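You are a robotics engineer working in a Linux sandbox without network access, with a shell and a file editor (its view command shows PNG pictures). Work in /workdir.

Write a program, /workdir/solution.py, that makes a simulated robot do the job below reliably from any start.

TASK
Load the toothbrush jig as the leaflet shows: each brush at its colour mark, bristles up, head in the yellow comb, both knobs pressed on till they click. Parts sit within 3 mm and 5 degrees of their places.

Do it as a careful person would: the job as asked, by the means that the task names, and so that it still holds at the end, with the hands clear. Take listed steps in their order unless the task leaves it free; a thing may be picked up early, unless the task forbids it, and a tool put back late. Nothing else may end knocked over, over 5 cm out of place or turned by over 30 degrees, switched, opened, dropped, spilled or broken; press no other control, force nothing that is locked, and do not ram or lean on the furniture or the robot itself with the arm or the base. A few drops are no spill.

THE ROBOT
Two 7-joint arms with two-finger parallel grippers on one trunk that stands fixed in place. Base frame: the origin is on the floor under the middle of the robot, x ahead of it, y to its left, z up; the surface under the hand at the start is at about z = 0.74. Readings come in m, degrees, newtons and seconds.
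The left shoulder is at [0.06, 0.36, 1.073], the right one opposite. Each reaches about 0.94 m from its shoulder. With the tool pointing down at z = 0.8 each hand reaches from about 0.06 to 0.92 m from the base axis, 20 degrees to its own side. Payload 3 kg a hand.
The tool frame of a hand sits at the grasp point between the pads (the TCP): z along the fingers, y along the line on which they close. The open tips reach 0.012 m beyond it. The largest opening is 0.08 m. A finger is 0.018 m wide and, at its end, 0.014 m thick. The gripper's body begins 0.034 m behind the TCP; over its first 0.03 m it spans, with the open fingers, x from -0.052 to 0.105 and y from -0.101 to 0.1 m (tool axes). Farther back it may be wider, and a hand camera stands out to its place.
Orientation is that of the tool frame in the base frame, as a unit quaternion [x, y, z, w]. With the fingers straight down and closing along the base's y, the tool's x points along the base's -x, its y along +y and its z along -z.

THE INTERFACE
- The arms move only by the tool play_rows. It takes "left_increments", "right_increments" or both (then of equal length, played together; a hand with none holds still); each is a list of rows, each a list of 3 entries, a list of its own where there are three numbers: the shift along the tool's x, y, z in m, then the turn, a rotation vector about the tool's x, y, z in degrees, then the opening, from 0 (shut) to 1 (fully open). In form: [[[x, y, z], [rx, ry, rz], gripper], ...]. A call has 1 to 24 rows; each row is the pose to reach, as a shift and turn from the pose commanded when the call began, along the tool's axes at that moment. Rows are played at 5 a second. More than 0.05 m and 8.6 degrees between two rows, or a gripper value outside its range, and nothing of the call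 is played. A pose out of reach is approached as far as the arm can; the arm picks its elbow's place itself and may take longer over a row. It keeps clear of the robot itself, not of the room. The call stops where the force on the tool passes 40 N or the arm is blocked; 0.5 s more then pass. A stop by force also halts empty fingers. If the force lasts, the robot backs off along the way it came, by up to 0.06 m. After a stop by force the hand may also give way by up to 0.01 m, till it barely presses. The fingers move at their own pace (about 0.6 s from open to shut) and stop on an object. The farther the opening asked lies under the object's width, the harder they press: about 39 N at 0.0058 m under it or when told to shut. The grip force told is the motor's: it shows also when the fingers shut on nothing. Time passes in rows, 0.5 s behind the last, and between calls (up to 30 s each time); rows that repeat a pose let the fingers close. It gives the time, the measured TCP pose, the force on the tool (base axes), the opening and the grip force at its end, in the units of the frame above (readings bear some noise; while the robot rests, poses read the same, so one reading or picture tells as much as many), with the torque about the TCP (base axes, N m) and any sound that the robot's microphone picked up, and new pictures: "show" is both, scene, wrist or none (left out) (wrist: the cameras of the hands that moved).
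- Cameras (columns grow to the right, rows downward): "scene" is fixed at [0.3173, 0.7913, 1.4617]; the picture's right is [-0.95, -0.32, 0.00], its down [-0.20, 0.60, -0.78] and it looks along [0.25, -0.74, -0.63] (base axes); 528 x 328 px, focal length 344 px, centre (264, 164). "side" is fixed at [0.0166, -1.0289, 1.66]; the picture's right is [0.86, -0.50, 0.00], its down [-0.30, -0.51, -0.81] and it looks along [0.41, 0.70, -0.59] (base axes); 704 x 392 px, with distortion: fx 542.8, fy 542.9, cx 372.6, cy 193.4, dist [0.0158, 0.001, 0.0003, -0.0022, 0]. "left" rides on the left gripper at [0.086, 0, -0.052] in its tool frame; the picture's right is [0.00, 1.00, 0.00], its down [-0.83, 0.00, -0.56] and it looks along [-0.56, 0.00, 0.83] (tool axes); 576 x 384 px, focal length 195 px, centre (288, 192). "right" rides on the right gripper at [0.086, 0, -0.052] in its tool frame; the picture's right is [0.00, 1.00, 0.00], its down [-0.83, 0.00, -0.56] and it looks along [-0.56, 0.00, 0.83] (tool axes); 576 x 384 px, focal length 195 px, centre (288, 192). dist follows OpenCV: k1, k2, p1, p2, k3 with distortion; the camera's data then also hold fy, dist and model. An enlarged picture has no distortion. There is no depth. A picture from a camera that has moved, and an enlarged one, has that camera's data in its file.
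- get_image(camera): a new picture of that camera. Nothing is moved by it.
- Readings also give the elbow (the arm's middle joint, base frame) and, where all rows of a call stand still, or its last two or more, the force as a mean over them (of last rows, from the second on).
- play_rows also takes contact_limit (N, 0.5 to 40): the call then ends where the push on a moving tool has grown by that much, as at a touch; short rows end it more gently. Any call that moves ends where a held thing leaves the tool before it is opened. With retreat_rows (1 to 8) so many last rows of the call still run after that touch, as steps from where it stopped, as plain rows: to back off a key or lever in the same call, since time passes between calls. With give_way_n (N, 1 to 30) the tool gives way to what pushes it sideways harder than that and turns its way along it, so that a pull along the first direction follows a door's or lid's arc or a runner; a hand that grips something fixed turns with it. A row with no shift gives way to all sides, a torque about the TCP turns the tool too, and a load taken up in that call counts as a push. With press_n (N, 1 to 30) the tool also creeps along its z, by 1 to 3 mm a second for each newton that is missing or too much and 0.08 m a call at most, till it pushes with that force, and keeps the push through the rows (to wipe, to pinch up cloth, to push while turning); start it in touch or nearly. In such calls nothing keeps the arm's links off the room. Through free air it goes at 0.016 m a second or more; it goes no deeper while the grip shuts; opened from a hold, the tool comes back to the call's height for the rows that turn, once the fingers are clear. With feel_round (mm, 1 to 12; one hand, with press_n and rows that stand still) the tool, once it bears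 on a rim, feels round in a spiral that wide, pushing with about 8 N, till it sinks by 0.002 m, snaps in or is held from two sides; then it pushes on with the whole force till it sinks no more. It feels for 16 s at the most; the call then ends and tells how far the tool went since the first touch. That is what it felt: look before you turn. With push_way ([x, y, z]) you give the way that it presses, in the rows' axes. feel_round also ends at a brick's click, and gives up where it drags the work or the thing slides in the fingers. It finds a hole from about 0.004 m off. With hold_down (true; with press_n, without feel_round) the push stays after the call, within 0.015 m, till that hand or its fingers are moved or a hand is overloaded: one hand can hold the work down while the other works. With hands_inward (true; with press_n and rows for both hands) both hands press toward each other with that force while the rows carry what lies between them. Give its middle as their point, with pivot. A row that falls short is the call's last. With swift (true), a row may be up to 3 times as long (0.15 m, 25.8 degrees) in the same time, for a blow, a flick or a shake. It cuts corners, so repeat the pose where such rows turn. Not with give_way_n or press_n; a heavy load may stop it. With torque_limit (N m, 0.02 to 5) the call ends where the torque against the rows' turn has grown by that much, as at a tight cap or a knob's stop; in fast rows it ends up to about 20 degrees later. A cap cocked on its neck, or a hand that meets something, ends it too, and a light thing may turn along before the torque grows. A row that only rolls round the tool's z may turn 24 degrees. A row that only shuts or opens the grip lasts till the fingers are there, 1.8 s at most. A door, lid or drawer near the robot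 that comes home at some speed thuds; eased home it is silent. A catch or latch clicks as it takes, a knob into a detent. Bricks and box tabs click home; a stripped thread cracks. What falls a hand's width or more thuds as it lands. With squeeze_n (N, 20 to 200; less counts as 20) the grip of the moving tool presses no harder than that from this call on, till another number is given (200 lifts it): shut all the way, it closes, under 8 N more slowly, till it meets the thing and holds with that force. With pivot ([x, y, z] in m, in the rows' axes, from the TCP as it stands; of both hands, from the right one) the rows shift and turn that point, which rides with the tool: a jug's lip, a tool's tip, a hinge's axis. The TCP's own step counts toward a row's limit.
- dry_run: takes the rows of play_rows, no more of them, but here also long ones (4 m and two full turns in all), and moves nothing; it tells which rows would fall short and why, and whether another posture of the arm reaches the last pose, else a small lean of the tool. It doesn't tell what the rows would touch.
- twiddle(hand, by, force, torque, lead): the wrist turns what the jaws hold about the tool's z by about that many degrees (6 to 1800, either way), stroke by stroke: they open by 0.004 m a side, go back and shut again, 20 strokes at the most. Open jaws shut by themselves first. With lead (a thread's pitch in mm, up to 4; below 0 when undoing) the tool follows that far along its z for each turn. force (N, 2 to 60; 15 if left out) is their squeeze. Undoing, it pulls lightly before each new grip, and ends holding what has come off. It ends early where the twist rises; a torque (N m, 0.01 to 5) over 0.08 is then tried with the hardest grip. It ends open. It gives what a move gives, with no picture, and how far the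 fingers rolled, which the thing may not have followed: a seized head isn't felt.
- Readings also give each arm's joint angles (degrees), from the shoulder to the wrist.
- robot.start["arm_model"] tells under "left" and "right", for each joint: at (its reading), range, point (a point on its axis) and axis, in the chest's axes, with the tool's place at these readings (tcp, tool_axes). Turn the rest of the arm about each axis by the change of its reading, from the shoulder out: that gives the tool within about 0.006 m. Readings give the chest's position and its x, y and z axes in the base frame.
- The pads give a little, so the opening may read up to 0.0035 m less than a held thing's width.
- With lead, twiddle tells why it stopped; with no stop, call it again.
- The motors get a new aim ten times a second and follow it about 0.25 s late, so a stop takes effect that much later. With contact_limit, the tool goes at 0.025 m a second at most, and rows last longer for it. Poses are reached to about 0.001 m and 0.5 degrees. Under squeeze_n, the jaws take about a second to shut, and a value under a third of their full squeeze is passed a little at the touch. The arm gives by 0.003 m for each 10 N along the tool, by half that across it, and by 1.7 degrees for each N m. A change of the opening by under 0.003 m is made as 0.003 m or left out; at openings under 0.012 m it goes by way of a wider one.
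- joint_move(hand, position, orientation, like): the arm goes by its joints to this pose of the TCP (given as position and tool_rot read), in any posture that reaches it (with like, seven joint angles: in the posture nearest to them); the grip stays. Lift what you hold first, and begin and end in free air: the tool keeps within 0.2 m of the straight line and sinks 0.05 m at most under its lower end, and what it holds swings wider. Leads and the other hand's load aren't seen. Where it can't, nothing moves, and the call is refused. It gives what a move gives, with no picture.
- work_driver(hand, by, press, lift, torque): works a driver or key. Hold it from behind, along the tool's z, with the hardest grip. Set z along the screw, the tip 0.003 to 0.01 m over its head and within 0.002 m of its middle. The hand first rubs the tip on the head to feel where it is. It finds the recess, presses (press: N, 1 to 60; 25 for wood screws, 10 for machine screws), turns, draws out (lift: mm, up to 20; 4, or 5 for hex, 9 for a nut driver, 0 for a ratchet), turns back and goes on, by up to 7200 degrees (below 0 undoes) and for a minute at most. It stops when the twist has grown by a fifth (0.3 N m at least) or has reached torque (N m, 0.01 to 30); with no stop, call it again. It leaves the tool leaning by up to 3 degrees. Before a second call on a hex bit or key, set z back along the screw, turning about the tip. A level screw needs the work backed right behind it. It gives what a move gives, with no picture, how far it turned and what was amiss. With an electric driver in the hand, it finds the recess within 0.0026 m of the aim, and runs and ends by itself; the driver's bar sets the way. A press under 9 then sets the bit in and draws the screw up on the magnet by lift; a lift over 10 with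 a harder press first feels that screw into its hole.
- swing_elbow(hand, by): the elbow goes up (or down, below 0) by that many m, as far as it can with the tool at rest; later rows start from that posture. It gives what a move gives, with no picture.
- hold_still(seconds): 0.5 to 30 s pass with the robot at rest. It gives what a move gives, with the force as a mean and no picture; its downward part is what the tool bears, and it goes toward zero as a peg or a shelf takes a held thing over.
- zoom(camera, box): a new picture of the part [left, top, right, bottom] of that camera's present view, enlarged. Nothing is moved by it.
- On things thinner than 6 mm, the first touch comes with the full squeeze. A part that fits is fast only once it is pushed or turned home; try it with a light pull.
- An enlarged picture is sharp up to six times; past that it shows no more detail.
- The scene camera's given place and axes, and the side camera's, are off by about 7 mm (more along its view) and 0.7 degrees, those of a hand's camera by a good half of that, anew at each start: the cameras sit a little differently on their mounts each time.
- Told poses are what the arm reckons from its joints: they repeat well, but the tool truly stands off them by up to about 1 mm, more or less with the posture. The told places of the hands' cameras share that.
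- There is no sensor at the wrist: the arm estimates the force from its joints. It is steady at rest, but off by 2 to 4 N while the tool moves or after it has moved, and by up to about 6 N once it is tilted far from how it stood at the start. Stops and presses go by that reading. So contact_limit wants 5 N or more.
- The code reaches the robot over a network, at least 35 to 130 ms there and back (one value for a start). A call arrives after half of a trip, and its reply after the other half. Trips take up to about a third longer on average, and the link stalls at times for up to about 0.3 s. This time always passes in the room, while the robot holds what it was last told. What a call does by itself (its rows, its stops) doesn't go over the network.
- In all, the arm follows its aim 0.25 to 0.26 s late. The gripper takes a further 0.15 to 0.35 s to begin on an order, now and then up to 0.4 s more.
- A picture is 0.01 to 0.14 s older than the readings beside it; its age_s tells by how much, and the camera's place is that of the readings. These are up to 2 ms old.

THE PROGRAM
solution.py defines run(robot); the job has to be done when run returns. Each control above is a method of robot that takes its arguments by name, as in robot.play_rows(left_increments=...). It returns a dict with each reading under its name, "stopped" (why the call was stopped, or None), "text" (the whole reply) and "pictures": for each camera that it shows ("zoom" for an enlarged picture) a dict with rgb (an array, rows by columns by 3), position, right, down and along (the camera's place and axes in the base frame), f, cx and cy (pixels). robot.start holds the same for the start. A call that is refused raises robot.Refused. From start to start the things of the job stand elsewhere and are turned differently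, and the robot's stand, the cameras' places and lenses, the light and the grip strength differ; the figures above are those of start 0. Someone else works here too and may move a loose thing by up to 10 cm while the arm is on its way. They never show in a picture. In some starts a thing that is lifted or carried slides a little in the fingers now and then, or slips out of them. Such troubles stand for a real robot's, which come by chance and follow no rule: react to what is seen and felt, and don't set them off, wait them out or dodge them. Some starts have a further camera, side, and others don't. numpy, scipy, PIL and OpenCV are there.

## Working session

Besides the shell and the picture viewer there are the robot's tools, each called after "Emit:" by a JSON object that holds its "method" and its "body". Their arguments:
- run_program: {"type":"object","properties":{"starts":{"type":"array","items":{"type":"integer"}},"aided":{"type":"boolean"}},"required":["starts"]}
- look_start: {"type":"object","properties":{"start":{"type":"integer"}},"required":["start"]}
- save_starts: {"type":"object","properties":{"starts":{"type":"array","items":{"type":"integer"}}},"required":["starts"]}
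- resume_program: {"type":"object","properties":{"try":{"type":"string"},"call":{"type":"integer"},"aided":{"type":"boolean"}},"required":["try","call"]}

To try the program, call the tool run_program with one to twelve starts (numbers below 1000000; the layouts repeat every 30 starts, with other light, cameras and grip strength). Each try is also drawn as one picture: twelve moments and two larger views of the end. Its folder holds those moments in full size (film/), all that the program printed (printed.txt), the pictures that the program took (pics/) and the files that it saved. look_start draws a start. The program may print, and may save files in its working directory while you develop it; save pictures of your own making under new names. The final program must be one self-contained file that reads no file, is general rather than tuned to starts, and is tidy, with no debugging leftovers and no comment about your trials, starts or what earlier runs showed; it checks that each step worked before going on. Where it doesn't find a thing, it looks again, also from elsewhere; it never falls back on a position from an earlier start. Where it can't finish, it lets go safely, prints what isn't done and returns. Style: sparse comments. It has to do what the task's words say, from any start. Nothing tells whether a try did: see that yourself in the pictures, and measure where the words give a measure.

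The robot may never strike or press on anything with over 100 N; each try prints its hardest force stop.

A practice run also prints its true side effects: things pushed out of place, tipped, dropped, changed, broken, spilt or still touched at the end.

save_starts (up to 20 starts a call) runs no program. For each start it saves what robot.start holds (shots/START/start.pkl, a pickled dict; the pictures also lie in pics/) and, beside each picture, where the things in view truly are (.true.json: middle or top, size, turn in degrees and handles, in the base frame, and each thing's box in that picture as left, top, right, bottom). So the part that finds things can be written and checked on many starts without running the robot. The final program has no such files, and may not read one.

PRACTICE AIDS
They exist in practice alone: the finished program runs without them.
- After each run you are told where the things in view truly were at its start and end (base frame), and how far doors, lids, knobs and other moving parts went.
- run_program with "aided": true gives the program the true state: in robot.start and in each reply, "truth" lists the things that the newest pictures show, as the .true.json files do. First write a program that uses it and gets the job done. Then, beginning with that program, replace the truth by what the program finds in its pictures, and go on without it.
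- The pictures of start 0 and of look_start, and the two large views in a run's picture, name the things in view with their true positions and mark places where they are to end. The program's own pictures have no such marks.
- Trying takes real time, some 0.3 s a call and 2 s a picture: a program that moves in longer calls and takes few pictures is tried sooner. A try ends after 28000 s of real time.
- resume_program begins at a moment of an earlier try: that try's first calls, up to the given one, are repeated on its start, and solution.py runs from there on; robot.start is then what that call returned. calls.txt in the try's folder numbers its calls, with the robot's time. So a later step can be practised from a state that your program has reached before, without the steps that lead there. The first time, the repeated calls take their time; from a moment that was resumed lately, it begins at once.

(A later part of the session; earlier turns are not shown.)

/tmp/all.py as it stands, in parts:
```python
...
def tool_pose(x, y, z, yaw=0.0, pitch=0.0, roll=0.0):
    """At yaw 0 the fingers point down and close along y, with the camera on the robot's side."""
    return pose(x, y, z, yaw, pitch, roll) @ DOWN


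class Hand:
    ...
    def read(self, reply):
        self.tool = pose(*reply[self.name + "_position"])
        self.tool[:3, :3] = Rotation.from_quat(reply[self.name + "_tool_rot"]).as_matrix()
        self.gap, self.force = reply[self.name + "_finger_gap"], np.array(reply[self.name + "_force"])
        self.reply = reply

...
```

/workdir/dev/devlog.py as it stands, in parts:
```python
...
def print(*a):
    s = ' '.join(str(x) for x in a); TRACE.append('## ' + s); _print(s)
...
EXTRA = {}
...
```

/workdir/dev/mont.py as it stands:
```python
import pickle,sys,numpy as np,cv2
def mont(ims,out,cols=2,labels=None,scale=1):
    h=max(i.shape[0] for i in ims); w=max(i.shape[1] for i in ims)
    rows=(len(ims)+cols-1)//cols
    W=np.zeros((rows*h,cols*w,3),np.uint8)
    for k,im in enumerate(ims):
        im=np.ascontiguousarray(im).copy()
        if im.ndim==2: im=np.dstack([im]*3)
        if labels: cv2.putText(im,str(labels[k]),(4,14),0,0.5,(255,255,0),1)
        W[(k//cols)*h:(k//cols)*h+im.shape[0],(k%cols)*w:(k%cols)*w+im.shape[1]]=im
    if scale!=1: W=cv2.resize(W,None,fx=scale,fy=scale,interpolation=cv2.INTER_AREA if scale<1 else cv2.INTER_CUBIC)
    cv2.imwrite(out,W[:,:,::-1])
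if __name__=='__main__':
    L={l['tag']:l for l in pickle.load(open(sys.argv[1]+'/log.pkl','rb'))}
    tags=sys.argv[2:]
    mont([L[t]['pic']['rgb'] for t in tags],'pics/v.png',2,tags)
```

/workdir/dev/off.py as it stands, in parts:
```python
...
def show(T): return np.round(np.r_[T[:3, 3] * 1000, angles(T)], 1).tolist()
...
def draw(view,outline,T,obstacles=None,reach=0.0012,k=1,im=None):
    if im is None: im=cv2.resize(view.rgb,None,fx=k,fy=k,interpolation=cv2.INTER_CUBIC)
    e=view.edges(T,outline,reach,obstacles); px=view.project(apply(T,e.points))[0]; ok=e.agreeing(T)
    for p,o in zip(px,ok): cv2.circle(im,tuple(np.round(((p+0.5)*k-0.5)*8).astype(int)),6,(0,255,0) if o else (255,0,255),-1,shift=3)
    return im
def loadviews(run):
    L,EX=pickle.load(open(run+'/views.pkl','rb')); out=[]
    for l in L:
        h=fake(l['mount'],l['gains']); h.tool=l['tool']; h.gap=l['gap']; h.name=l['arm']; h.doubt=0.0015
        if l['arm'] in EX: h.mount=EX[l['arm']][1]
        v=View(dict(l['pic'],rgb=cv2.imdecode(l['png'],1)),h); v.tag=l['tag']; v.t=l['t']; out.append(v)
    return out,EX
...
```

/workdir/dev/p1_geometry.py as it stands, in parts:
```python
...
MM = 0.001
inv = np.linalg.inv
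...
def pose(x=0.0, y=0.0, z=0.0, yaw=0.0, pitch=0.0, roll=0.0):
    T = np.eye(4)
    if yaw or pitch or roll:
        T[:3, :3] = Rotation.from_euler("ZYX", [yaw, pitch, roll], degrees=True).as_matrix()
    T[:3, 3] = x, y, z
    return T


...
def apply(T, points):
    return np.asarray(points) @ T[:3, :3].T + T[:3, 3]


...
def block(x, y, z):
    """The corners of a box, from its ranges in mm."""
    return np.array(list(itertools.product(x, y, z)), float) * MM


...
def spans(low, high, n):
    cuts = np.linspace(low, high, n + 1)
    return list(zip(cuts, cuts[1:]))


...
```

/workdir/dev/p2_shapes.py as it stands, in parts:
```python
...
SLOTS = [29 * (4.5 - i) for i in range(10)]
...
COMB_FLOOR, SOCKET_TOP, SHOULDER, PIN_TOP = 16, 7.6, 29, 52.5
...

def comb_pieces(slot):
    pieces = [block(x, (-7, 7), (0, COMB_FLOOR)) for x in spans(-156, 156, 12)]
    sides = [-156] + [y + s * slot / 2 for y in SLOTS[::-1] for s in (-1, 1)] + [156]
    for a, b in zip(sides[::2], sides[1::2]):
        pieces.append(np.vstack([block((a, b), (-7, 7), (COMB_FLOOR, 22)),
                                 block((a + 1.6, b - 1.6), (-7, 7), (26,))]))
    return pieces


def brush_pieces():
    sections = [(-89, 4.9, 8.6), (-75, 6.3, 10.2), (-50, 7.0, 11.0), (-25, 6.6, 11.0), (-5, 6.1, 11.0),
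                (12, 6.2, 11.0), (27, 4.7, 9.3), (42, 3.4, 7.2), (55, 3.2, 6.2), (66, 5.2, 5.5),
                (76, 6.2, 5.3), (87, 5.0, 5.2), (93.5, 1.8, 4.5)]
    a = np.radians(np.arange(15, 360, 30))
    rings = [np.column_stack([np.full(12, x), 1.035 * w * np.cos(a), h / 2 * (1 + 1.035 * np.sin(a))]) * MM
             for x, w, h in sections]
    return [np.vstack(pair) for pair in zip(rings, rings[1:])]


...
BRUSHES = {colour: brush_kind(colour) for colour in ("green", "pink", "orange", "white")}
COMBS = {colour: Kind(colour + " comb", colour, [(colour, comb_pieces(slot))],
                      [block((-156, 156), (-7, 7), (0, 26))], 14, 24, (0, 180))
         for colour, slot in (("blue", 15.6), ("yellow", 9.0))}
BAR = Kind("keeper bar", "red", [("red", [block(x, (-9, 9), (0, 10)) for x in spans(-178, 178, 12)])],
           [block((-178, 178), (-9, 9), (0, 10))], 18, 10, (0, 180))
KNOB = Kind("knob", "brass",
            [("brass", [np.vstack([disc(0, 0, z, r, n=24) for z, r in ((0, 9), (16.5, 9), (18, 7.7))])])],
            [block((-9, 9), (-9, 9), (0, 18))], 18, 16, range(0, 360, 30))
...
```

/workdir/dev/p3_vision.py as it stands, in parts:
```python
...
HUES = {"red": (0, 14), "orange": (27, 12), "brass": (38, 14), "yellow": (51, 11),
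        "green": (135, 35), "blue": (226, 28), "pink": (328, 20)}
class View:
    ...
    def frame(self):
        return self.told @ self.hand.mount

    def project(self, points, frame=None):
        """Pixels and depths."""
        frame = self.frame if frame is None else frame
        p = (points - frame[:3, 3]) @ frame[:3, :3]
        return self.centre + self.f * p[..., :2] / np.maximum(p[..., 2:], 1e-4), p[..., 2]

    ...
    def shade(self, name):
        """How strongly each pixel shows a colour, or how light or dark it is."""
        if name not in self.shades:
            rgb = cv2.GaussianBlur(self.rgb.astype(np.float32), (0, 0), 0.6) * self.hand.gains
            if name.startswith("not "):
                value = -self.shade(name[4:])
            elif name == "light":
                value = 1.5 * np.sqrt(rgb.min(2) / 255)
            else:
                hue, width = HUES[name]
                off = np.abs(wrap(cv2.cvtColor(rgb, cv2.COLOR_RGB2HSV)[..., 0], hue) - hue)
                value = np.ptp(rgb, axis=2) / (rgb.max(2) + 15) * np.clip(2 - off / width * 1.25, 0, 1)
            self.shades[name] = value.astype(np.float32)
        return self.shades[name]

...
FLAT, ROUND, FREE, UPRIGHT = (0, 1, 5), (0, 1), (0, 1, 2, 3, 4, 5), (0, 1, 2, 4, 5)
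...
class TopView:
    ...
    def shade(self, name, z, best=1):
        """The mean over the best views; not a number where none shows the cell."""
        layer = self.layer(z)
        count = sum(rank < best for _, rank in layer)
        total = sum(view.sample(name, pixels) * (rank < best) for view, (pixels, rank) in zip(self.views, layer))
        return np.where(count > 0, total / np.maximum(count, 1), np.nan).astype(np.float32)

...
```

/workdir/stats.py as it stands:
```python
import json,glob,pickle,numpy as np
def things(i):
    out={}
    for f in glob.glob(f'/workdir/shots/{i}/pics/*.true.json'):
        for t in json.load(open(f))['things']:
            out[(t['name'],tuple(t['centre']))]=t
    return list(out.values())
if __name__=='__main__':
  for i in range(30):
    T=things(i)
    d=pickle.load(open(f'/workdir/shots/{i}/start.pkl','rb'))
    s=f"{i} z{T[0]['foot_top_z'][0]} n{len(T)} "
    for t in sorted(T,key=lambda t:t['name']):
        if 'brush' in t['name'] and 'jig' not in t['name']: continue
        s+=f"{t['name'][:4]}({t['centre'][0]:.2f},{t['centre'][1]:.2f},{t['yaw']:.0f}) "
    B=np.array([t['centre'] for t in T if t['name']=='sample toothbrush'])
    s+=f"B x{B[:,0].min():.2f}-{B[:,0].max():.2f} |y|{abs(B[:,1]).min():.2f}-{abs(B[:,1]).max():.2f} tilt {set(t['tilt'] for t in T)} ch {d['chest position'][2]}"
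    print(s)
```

```bash
cd /workdir; cat > dev/tr.sh <<'E'
#!/bin/bash
# tr.sh run from to : trace without joints
awk -v a=$2 -v b=$3 '{ if ($1+0>0) t=$1+0; if (t>=a && t<=b) print }' /workdir/runs/$1/trace.txt | sed -E 's/ q \[[^]]*\]//; s/, /,/g' | cut -c1-${4:-230}
E
chmod +x dev/tr.sh; dev/tr.sh 011_start0 50 200
```

```text
51.8 r [429.7,-300.9,999.3] [0.3,0.0,-0.1] gap 80.0 grip 0.0 F [0.6,0.1,1.0] M [0.0,0.04,-0.04] v22 
#  leaflet 0.8700000047683716 0.8133 [921.72,-53.65,739.61,0.04,-0.0,0.0]
#  blue comb 0.9900000095367432 0.98 [386.98,-10.47,739.61,80.53,-0.0,0.0]
#  yellow comb 0.9900000095367432 0.71 [804.36,32.1,739.61,92.54,-0.0,0.0]
#  keeper bar 1.0 1.0 [877.88,-50.59,739.61,90.16,-0.0,0.0]
#  green brush 0.9200000166893005 0.57 [476.62,-405.65,739.61,-122.75,-0.0,0.0]
#  green brush 0.9200000166893005 0.74 [456.47,307.39,739.61,115.86,-0.0,0.0]
#  pink brush 0.9300000071525574 0.66 [674.84,297.04,739.61,95.7,-0.0,0.0]
#  pink brush 0.9100000262260437 0.5 [839.48,-358.54,739.61,146.89,-0.0,0.0]
#  orange brush 0.9900000095367432 0.5 [679.86,-345.6,739.61,91.88,-0.0,0.0]
#  orange brush 0.9100000262260437 0.49 [750.98,310.11,739.61,-85.93,-0.0,0.0]
#  white brush 1.0499999523162842 0.76 [714.28,-412.95,739.61,-88.66,-0.0,0.0]
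#  white brush 1.0099999904632568 0.71 [891.24,304.09,739.61,13.84,-0.0,0.0]
#  white brush 0.9900000095367432 0.74 [617.61,361.05,739.61,93.33,-0.0,0.0]
#  white brush 0.9700000286102295 0.68 [594.93,-354.25,739.61,112.95,-0.0,0.0]
#  knob 1.0 0.63 [413.56,-242.53,739.61,0.0,-0.0,0.0]
#  knob 0.949999988079071 0.76 [564.29,241.07,739.61,0.0,-0.0,0.0]
#  direct right 0 0 0
73.5 r [388.1,-9.2,809.9] [80.3,0.3,0.4] gap 46.1 grip 0.0 F [0.4,-0.2,0.0] M [-0.11,0.08,-0.15] v23 
#  sight blue comb 0.98 [387.67,-8.29,739.22,80.57,-0.0,0.0] [2.26,-0.32,0.0,0.03,-0.0,0.0]
74.7 r [387.8,-8.6,784.0] [80.3,-0.0,-0.3] gap 26.1 grip 0.0 F [0.0,-0.7,0.9] M [0.02,0.12,0.03] v24 
76.8 r [388.2,-8.6,753.8] [80.8,-0.2,-0.1] gap 26.1 grip 0.0 F [-0.6,-0.4,0.2] M [0.03,0.15,-0.09] v24 
77.8 r [388.2,-8.3,754.1] [80.8,-0.1,0.2] gap 13.9 grip 39.8 F [-0.5,0.5,0.3] M [0.19,0.06,0.0] v24 
79.2 r [387.7,-8.7,794.3] [80.8,-0.1,0.1] gap 13.9 grip 39.6 F [0.2,0.0,-1.2] M [-0.09,0.0,-0.08] v24 
#  gauge blue comb 1.0 [0.79,-0.67,-1.62,-0.18,-0.08,-0.0]
82.2 r [634.7,-140.9,810.8] [90.1,0.1,-0.2] gap 13.9 grip 38.6 F [-1.0,-0.5,0.2] M [-0.04,0.1,-0.17] v25 
84.2 r [635.3,-50.7,781.4] [90.2,-0.3,0.2] gap 13.9 grip 39.2 F [-0.3,-0.1,-0.7] M [-0.02,-0.05,0.11] v26 
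#  gauge blue comb 0.98 [0.32,-0.2,1.76,-0.14,-1.39,0.0]
#  aim 0.64 [-0.34,-0.15,-0.33,0.08,-0.0,0.0]
85.7 r [634.9,-51.0,773.8] [90.2,-1.2,-0.1] gap 13.9 grip 38.9 F [0.4,-0.2,0.6] M [-0.03,-0.07,-0.12] v28 
87.2 r [634.7,-50.7,764.1] [90.3,-1.1,-0.0] gap 13.9 grip 39.0 F [0.6,-1.2,1.9] M [0.08,-0.14,0.09] v28 stopped in row 2 (right hand): the force on the tool changed by as much as was asked; the commanded pose now lies on the row's
#  off [0.15,-0.18,0.83,-0.09,-0.33,-0.0]
88.8 r [634.9,-50.5,764.1] [90.2,-1.1,-0.0] gap 13.9 grip 39.1 F [-1.8,-2.1,6.3] M [0.14,-0.13,0.22] v28 
#  off [0.35,-0.38,0.83,-0.25,-0.33,-0.0]
90.8 r [634.8,-50.5,764.1] [90.3,-1.1,0.1] gap 24.9 grip 0.1 F [-0.5,-1.3,2.1] M [0.1,-0.1,0.09] v28 
92.2 r [634.4,-51.1,861.7] [90.2,-1.0,-0.0] gap 24.9 grip 0.0 F [-1.4,0.4,0.4] M [0.03,-0.15,0.07] v28 
#  relay left 120 0 0 [500.0,-10.22,739.61,90.0,-0.0,0.0]
97.5 r [381.2,-500.5,1002.8] [0.1,0.0,0.0] gap 24.9 grip 0.0 F [-0.6,0.3,0.3] M [0.02,-0.03,-0.03] v29 
102.1 l [799.9,152.0,808.3] [-87.6,0.0,0.0] gap 46.1 grip 0.1 F [-1.1,-0.6,-0.9] M [0.09,-0.5,-0.05] v29 
#  sight yellow comb 0.7 [802.25,32.04,739.99,92.17,-0.0,0.0] [0.03,2.11,0.0,-0.36,-0.0,0.0]
103.3 l [797.5,152.3,784.5] [-87.6,0.0,0.0] gap 26.1 grip 0.0 F [-0.5,0.5,-0.5] M [-0.07,-0.3,0.1] v30 
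105.3 l [796.5,151.9,754.7] [-88.1,0.0,0.0] gap 26.1 grip 0.1 F [1.8,0.7,1.3] M [-0.16,0.07,0.09] v30 
106.7 l [796.6,152.0,754.9] [-87.9,0.0,0.0] gap 13.9 grip 38.6 F [1.8,0.7,1.3] M [-0.12,0.06,0.14] v30 
108.2 l [797.1,151.8,794.5] [-88.1,0.3,0.0] gap 13.9 grip 38.8 F [1.0,0.9,-2.2] M [0.08,-0.14,0.08] v30 
#  gauge yellow comb 0.97 [0.4,-0.16,-1.33,0.16,-0.76,-0.0]
111.2 l [500.0,109.2,794.6] [-90.0,-1.1,0.0] gap 13.9 grip 39.2 F [0.5,1.7,-0.4] M [-0.03,-0.02,0.09] v31 
#  gauge yellow comb 1.0 [-0.59,0.39,-1.11,-0.0,-0.12,-0.0]
112.8 l [500.5,110.9,762.3] [-90.4,-0.6,0.0] gap 13.9 grip 38.7 F [0.5,0.1,-1.2] M [-0.03,-0.21,-0.05] v32 
114.1 l [501.6,109.7,755.1] [-89.8,-0.9,-0.1] gap 13.9 grip 39.0 F [0.8,0.0,0.6] M [0.35,-0.01,0.07] v32 stopped in row 2 (left hand): the force on the tool changed by as much as was asked; the commanded pose now lies on the row's
115.3 l [501.7,109.8,755.2] [-89.8,-0.9,-0.1] gap 23.8 grip 0.1 F [0.6,0.6,0.0] M [0.06,-0.1,0.16] v32 
116.8 l [500.9,109.8,810.3] [-89.8,-0.9,-0.1] gap 23.8 grip 0.0 F [0.3,-1.0,-2.0] M [0.15,-0.17,-0.03] v32 
#  direct right 0 0 0
120.8 l [379.9,500.4,1001.9] [-0.0,-0.1,-0.2] gap 23.8 grip 0.0 F [0.3,-1.0,0.9] M [0.09,-0.17,0.01] v32 
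125.2 r [499.5,-10.2,809.1] [89.8,0.2,-0.0] gap 45.8 grip 0.0 F [0.2,-0.2,0.9] M [-0.02,-0.01,0.04] v32 
#  sight yellow comb 0.63 [502.52,-15.76,739.22,90.07,-0.0,0.0] [-5.54,-2.52,0.0,0.07,-0.0,0.0]
126.9 r [502.8,-15.3,783.5] [90.2,-0.2,0.1] gap 25.8 grip 0.0 F [-0.5,0.2,0.9] M [0.04,-0.1,0.16] v33 
128.9 r [502.5,-15.8,754.0] [90.2,-0.2,0.1] gap 25.8 grip 0.1 F [-1.7,-0.7,1.1] M [0.18,-0.16,-0.04] v33 
130.2 r [502.2,-15.8,754.1] [90.3,0.1,-0.1] gap 13.9 grip 39.0 F [-1.6,0.1,1.9] M [-0.15,-0.16,-0.15] v33 
131.6 r [502.4,-15.7,793.9] [90.2,0.1,-0.1] gap 13.9 grip 38.9 F [-0.3,-0.3,-1.5] M [-0.13,0.13,-0.1] v33 
#  gauge yellow comb 0.98 [5.76,-0.86,0.33,-0.08,-0.18,-0.0]
134.4 r [732.7,-145.7,809.9] [90.2,0.1,-0.1] gap 13.9 grip 39.1 F [0.2,-0.8,0.0] M [-0.03,0.07,-0.03] v34 
136.4 r [731.7,-55.2,778.5] [90.1,-0.4,0.2] gap 13.9 grip 39.0 F [-0.2,-1.4,0.2] M [0.09,0.1,0.03] v35 
#  gauge yellow comb 1.0 [0.01,-0.11,-0.87,-0.06,0.3,-0.0]
#  aim 0.3 [0.65,0.04,1.7,0.15,-0.0,0.0]
137.8 r [732.5,-55.1,776.9] [90.2,-0.2,-0.2] gap 13.9 grip 38.6 F [-0.9,-0.9,0.0] M [0.05,-0.06,0.02] v37 
139.3 r [732.9,-54.9,768.4] [90.4,-0.2,-0.1] gap 13.9 grip 39.3 F [-1.6,-0.7,1.6] M [0.04,-0.19,-0.03] v37 stopped in row 2 (right hand): the force on the tool changed by as much as was asked; the commanded pose now lies on the ro
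#  off [0.44,-0.48,2.42,0.11,0.36,-0.08]
140.9 r [733.2,-54.9,768.4] [90.4,-0.2,-0.2] gap 13.9 grip 38.5 F [-4.1,-2.1,6.8] M [0.03,-0.15,-0.08] v37 
#  off [0.46,-0.8,2.43,0.11,0.28,-0.16]
143.0 r [733.2,-54.9,768.4] [90.4,-0.2,-0.1] gap 24.9 grip 0.0 F [-1.6,-0.6,1.4] M [-0.01,-0.17,-0.12] v37 
144.4 r [732.8,-55.6,865.1] [90.4,-0.2,-0.1] gap 24.9 grip 0.0 F [-0.6,1.0,1.0] M [-0.08,0.08,-0.03] v37 
#  [881.55,-170.59,764.23,-0.0,-24.0,180.0] 0.0143 43.4185 0.014
149.4 r [881.1,-169.8,819.3] [179.9,-0.0,-24.0] gap 29.9 grip 0.0 F [-1.1,-1.6,0.3] M [0.17,-0.16,-0.08] v38 
#  sight keeper bar 0.59 [875.7,-50.28,739.22,90.05,-0.0,0.0] [0.31,2.18,0.0,-0.1,-0.0,0.0]
150.8 r [881.9,-170.7,772.2] [179.9,-0.0,-24.0] gap 0.0 grip 30.3 F [-1.8,-0.9,1.1] M [0.29,-0.11,-0.02] v39 
152.2 r [882.5,-170.8,765.0] [179.9,-0.0,-24.0] gap 0.0 grip 30.6 F [-1.1,-0.6,0.2] M [0.19,-0.22,0.1] v39 stopped in row 2 (right hand): the force on the tool changed by as much as was asked; the commanded pose now lies on the ro
155.0 r [833.2,-220.4,764.9] [179.8,-0.0,-24.2] gap 0.0 grip 30.3 F [-0.4,0.8,5.3] M [0.17,0.0,-0.11] v40 
156.5 r [832.8,-220.9,861.9] [179.9,-0.0,-24.3] gap 49.9 grip 0.1 F [-2.2,-0.7,1.2] M [0.01,-0.14,-0.13] v41 
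```

```bash
cd /workdir/dev; cat >> devlog.py <<'E'
FITS = []
_fit = fit
def fit(outline, T, views, freedom=FLAT, obstacles=None, reaches=(5, 2.5, 1.2)):
    S, a = _fit(outline, T, views, freedom, obstacles, reaches)
    kind = [k.name for k in [*BRUSHES.values(), *COMBS.values(), BAR, KNOB] if k.outline is outline]
    FITS.append(dict(kind=kind[0] if kind else 'jig', T=T.copy(), S=S.copy(), a=a, views=[v.index for v in views], freedom=freedom,
                     obstacles=None if obstacles is None else vars(obstacles), reaches=reaches))
    return S, a
EXTRA['fits'] = FITS
E
cat > t1.py <<'E'
from off import *
V,EX=loadviews('../runs/011_start0')
J=EX['right'][0]
ims=[]
def sh(i,kind,T,fr):
    v=V[i]; S,a=fit(kind.outline,T,[v],fr,None,(6,3,1.5,1)); print(i,round(a,2),show(inv(T)@S)); ims.append(draw(v,kind.outline,S,k=1.4))
hold=lambda v,z: v.tool@inv(tool_pose(0,0,z))
sh(24,COMBS['blue'],hold(V[24],0.0145),UPRIGHT)
sh(27,COMBS['blue'],hold(V[27],0.0145),UPRIGHT)
sh(32,COMBS['yellow'],pose(0.5025,-0.0105,0.7392,90),FLAT)
sh(36,COMBS['yellow'],hold(V[36],0.0145)@pose(0.0057),UPRIGHT)
mont(ims,'../pics/v.png',2)
E
python3 t1.py
```

```text
24 1.0 [0.8, -0.7, -1.6, -0.2, -0.1, -0.0]
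27 0.98 [1.1, -0.9, 0.1, -0.3, -1.5, 0.0]
32 0.61 [-6.2, -0.2, 0.0, -0.1, -0.0, 0.0]
36 0.98 [0.1, -1.0, -0.5, -0.2, 0.1, 0.0]
```

View /workdir/pics/v.png

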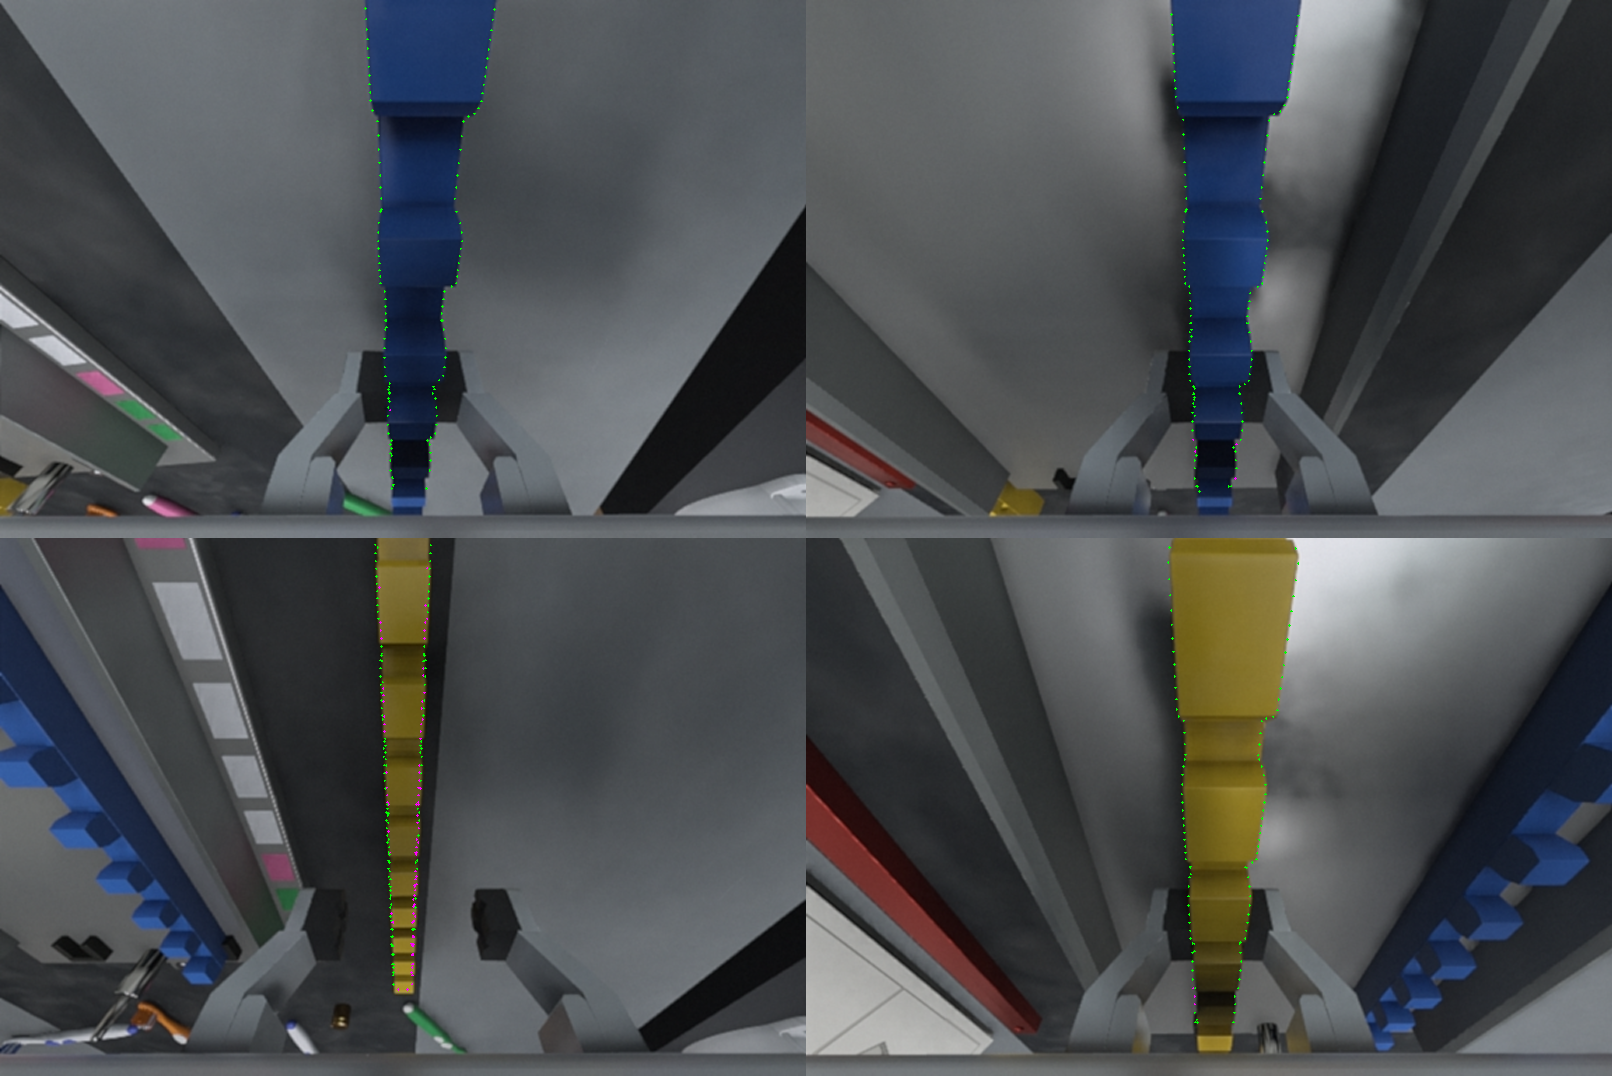

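```bash
cd /workdir/dev; python3 - <<'E'
s=open('p3_vision.py').read()
s=s.replace('''            else:
                hue, width = HUES[name]''','''            elif name.startswith("lit "):
                value = self.shade(name[4:]) * rgb.max(2) / 100
            else:
                hue, width = HUES[name]''')
open('p3_vision.py','w').write(s)
E
cat > t1.py <<'E'
from off import *
V,EX=loadviews('../runs/011_start0')
from scipy.ndimage import map_coordinates
import matplotlib; matplotlib.use('Agg'); import matplotlib.pyplot as plt
fig,ax=plt.subplots(4,1,figsize=(15,9))
hold=lambda v,z: v.tool@inv(tool_pose(0,0,z))
for a,(i,T) in zip(ax,((22,pose(0.38767,-0.00829,0.7392,80.57)),(24,hold(V[24],0.0148)@pose(0,-0.0006)),(32,pose(0.5025,-0.0105,0.7392,90)),(36,hold(V[36],0.0148)@pose(0.0057,-0.0006)))):
    v=V[i]; xs=np.arange(-120,160,0.1)
    P=np.stack([np.column_stack([xs*MM,np.full(len(xs),y*MM),np.full(len(xs),0.026)]) for y in (-3,-1,1,3)])
    px,d=v.project(apply(T,P)); g=cv2.remap(v.rgb.max(2).astype(np.float32),px[...,0].astype(np.float32),px[...,1].astype(np.float32),cv2.INTER_CUBIC).mean(0)
    a.plot(xs,g); a.set_xticks(np.arange(-116,160,14.5)); a.grid(); a.set_title(f'{i} cam {apply(inv(T),v.frame[:3,3])*1000}')
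    a.set_xlim(-116,90 if i in(22,32) else 30)
plt.tight_layout(); plt.savefig('../pics/v.png',dpi=90)
E
python3 t1.py
```

```text
Traceback (most recent call last):
  File "/workdir/dev/t1.py", line 4, in <module>
    import matplotlib; matplotlib.use('Agg'); import matplotlib.pyplot as plt
    ^^^^^^^^^^^^^^^^^
ModuleNotFoundError: No module named 'matplotlib'
```

View /workdir/pics/v.png

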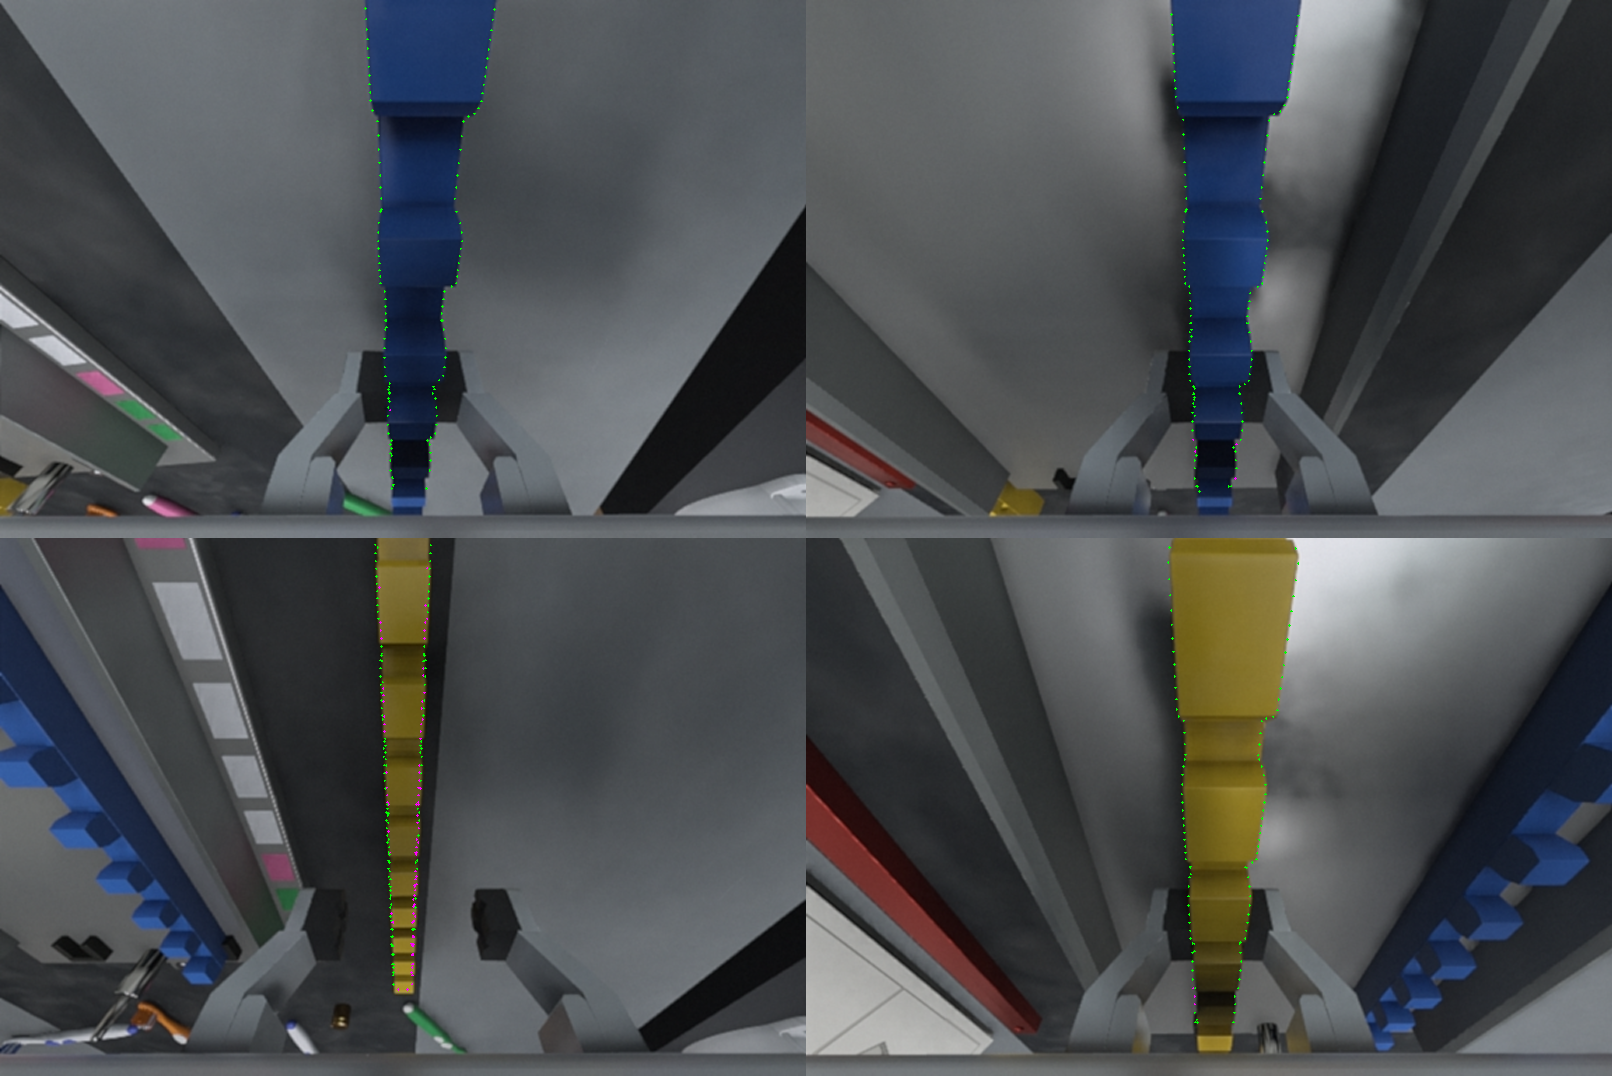

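```bash
cd /workdir/dev; cat > t1.py <<'E'
from off import *
V,EX=loadviews('../runs/011_start0')
hold=lambda v,z: v.tool@inv(tool_pose(0,0,z))
ims=[]
for (i,T) in ((22,pose(0.38767,-0.00829,0.7392,80.57)),(24,hold(V[24],0.0148)@pose(0,-0.0006)),(32,pose(0.5025,-0.0105,0.7392,90)),(36,hold(V[36],0.0148)@pose(0.0057,-0.0006))):
    v=V[i]; xs=np.arange(-110,20,0.1); ys=np.arange(-9,9,0.1)
    P=np.stack(np.meshgrid(xs*MM,ys*MM,[0.026]),-1)[:,:,0]
    px,d=v.project(apply(T,P)); g=cv2.remap(v.rgb,px[...,0].astype(np.float32),px[...,1].astype(np.float32),cv2.INTER_CUBIC)
    g=np.clip(g*1.6,0,255).astype(np.uint8)
    for c in np.arange(-87,20,29):
        for k in range(-12,13):
            u=int(round((c+k+110)*10)); cv2.line(g,(u,85),(u,95 if k%5 else 105),(255,255,255) if k else (255,0,0),1)
    ims.append(g); print(i,apply(inv(T),v.frame[:3,3])*1000)
mont(ims,'../pics/v.png',1)
E
python3 t1.py
```

```text
22 [-298.688   -8.186  310.2  ]
24 [-83.221  -2.861  64.962]
32 [-83.213  -0.402 119.999]
36 [-89.269  -2.855  64.99 ]
```

View /workdir/pics/v.png

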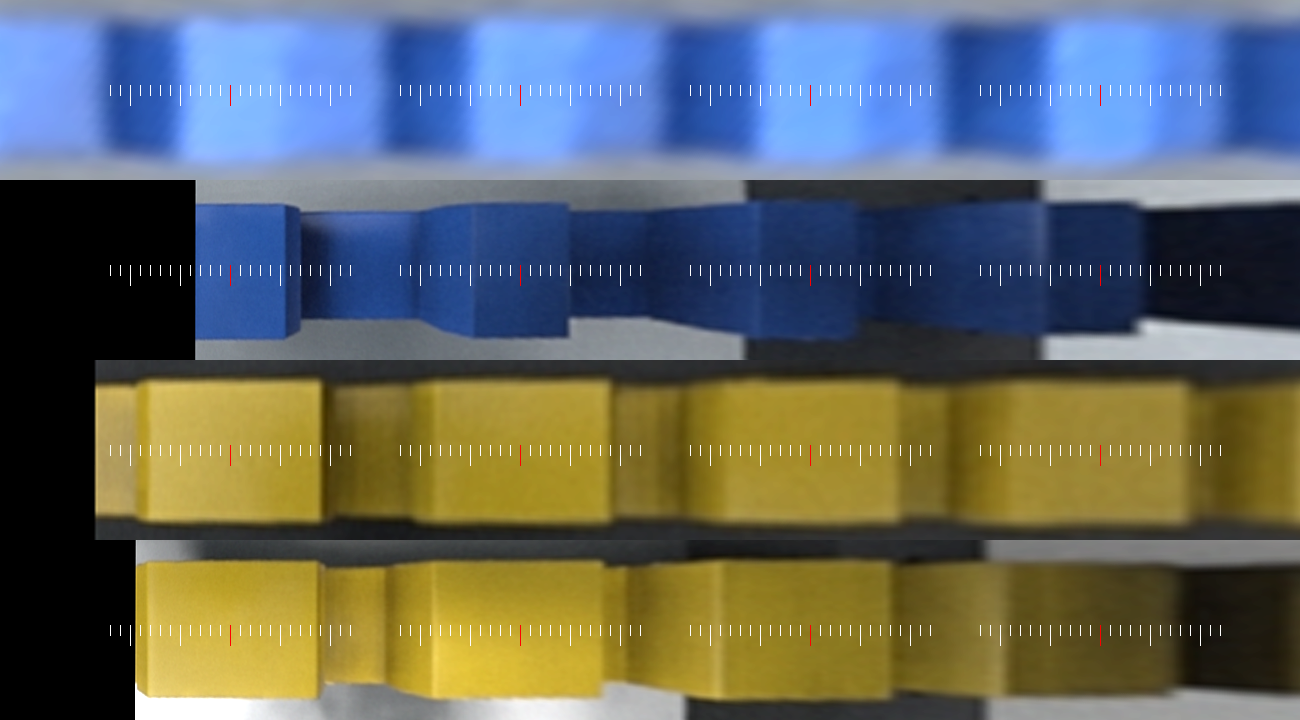

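```bash
cd /workdir/dev; python3 - <<'E'
s=open('p2_shapes.py').read()
a=s.index('def comb_pieces'); b=s.index('def brush_pieces')
s=s[:a]+'''def comb_outline(colour, slot):
    sides = [-156] + [y + s * slot / 2 for y in SLOTS[::-1] for s in (-1, 1)] + [156]
    teeth = list(zip(sides[::2], sides[1::2]))
    tops = [block((a + 1.6, b - 1.6), (-7, 7), (26,)) for a, b in teeth]
    body = [block(x, (-7, 7), (0, COMB_FLOOR)) for x in spans(-156, 156, 12)]
    body += [np.vstack([block(x, (-7, 7), (COMB_FLOOR, 22)), top]) for x, top in zip(teeth, tops)]
    return [(colour, body), ("lit " + colour, tops)]


'''+s[b:]
s=s.replace('[(colour, comb_pieces(slot))]','comb_outline(colour, slot)').replace('(("blue", 15.6), ("yellow", 9.0))','(("blue", 15.9), ("yellow", 8.7))')
open('p2_shapes.py','w').write(s)
E
cat > t1.py <<'E'
from off import *
V,EX=loadviews('../runs/011_start0')
hold=lambda v,z: v.tool@inv(tool_pose(0,0,z))
B,Y=COMBS['blue'],COMBS['yellow']
for (i,k,T,fr) in ((23,B,pose(0.38767,-0.00829,0.7392,80.57),FLAT),(24,B,hold(V[24],0.0148),UPRIGHT),(25,B,hold(V[25],0.0148),UPRIGHT),(27,B,hold(V[27],0.0148),UPRIGHT),(29,Y,pose(0.80225,0.03204,0.74,92.17),FLAT),(32,Y,pose(0.5025,-0.0105,0.7392,90),FLAT),(33,Y,hold(V[33],0.0148)@pose(0.0057),UPRIGHT),(36,Y,hold(V[36],0.0148)@pose(0.0057),UPRIGHT)):
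    print(i,end=' ')
    for dx in (-5,0,5):
        S,a=fit(k.outline,T@pose(dx*MM),[V[i]],fr,None,(7,3,1.5,1)); print(round(a,2),show(inv(T)@S)[:5],end=' | ')
    print()
E
python3 t1.py
```

```text
23 0.94 [0.2, 0.0, 0.0, -0.0, -0.0] | 0.93 [0.2, 0.0, 0.0, -0.0, -0.0] | 0.94 [0.2, 0.0, 0.0, -0.0, -0.0] | 
24 0.84 [0.9, -0.7, -0.7, -0.2, -0.5] | 0.84 [0.9, -0.7, -0.7, -0.2, -0.5] | 0.84 [0.8, -0.7, -0.7, -0.2, -0.5] | 
25 0.84 [0.6, -0.8, -0.9, -0.1, -0.3] | 0.84 [0.6, -0.8, -0.9, -0.1, -0.3] | 0.85 [0.6, -0.8, -0.9, -0.1, -0.3] | 
27 0.81 [1.0, -0.8, -0.7, -0.3, -0.6] | 0.81 [1.0, -0.8, -0.7, -0.3, -0.6] | 0.81 [1.0, -0.9, -0.7, -0.3, -0.6] | 
29 0.78 [0.3, -0.8, 0.0, 0.3, -0.0] | 0.78 [0.3, -0.8, 0.0, 0.3, -0.0] | 0.78 [0.3, -0.8, 0.0, 0.3, -0.0] | 
32 0.75 [0.1, 0.2, 0.0, 0.1, -0.0] | 0.74 [0.1, 0.2, 0.0, 0.1, -0.0] | 0.75 [0.0, 0.2, 0.0, 0.1, -0.0] | 
33 0.82 [0.3, -0.8, -0.4, -0.1, 0.3] | 0.82 [0.3, -0.8, -0.4, -0.1, 0.3] | 0.82 [0.2, -0.8, -0.4, -0.1, 0.3] | 
36 0.83 [0.2, -0.8, -0.5, -0.0, 0.1] | 0.83 [0.1, -0.7, -0.5, -0.0, 0.1] | 0.83 [0.1, -0.8, -0.5, -0.0, 0.1] | 
```

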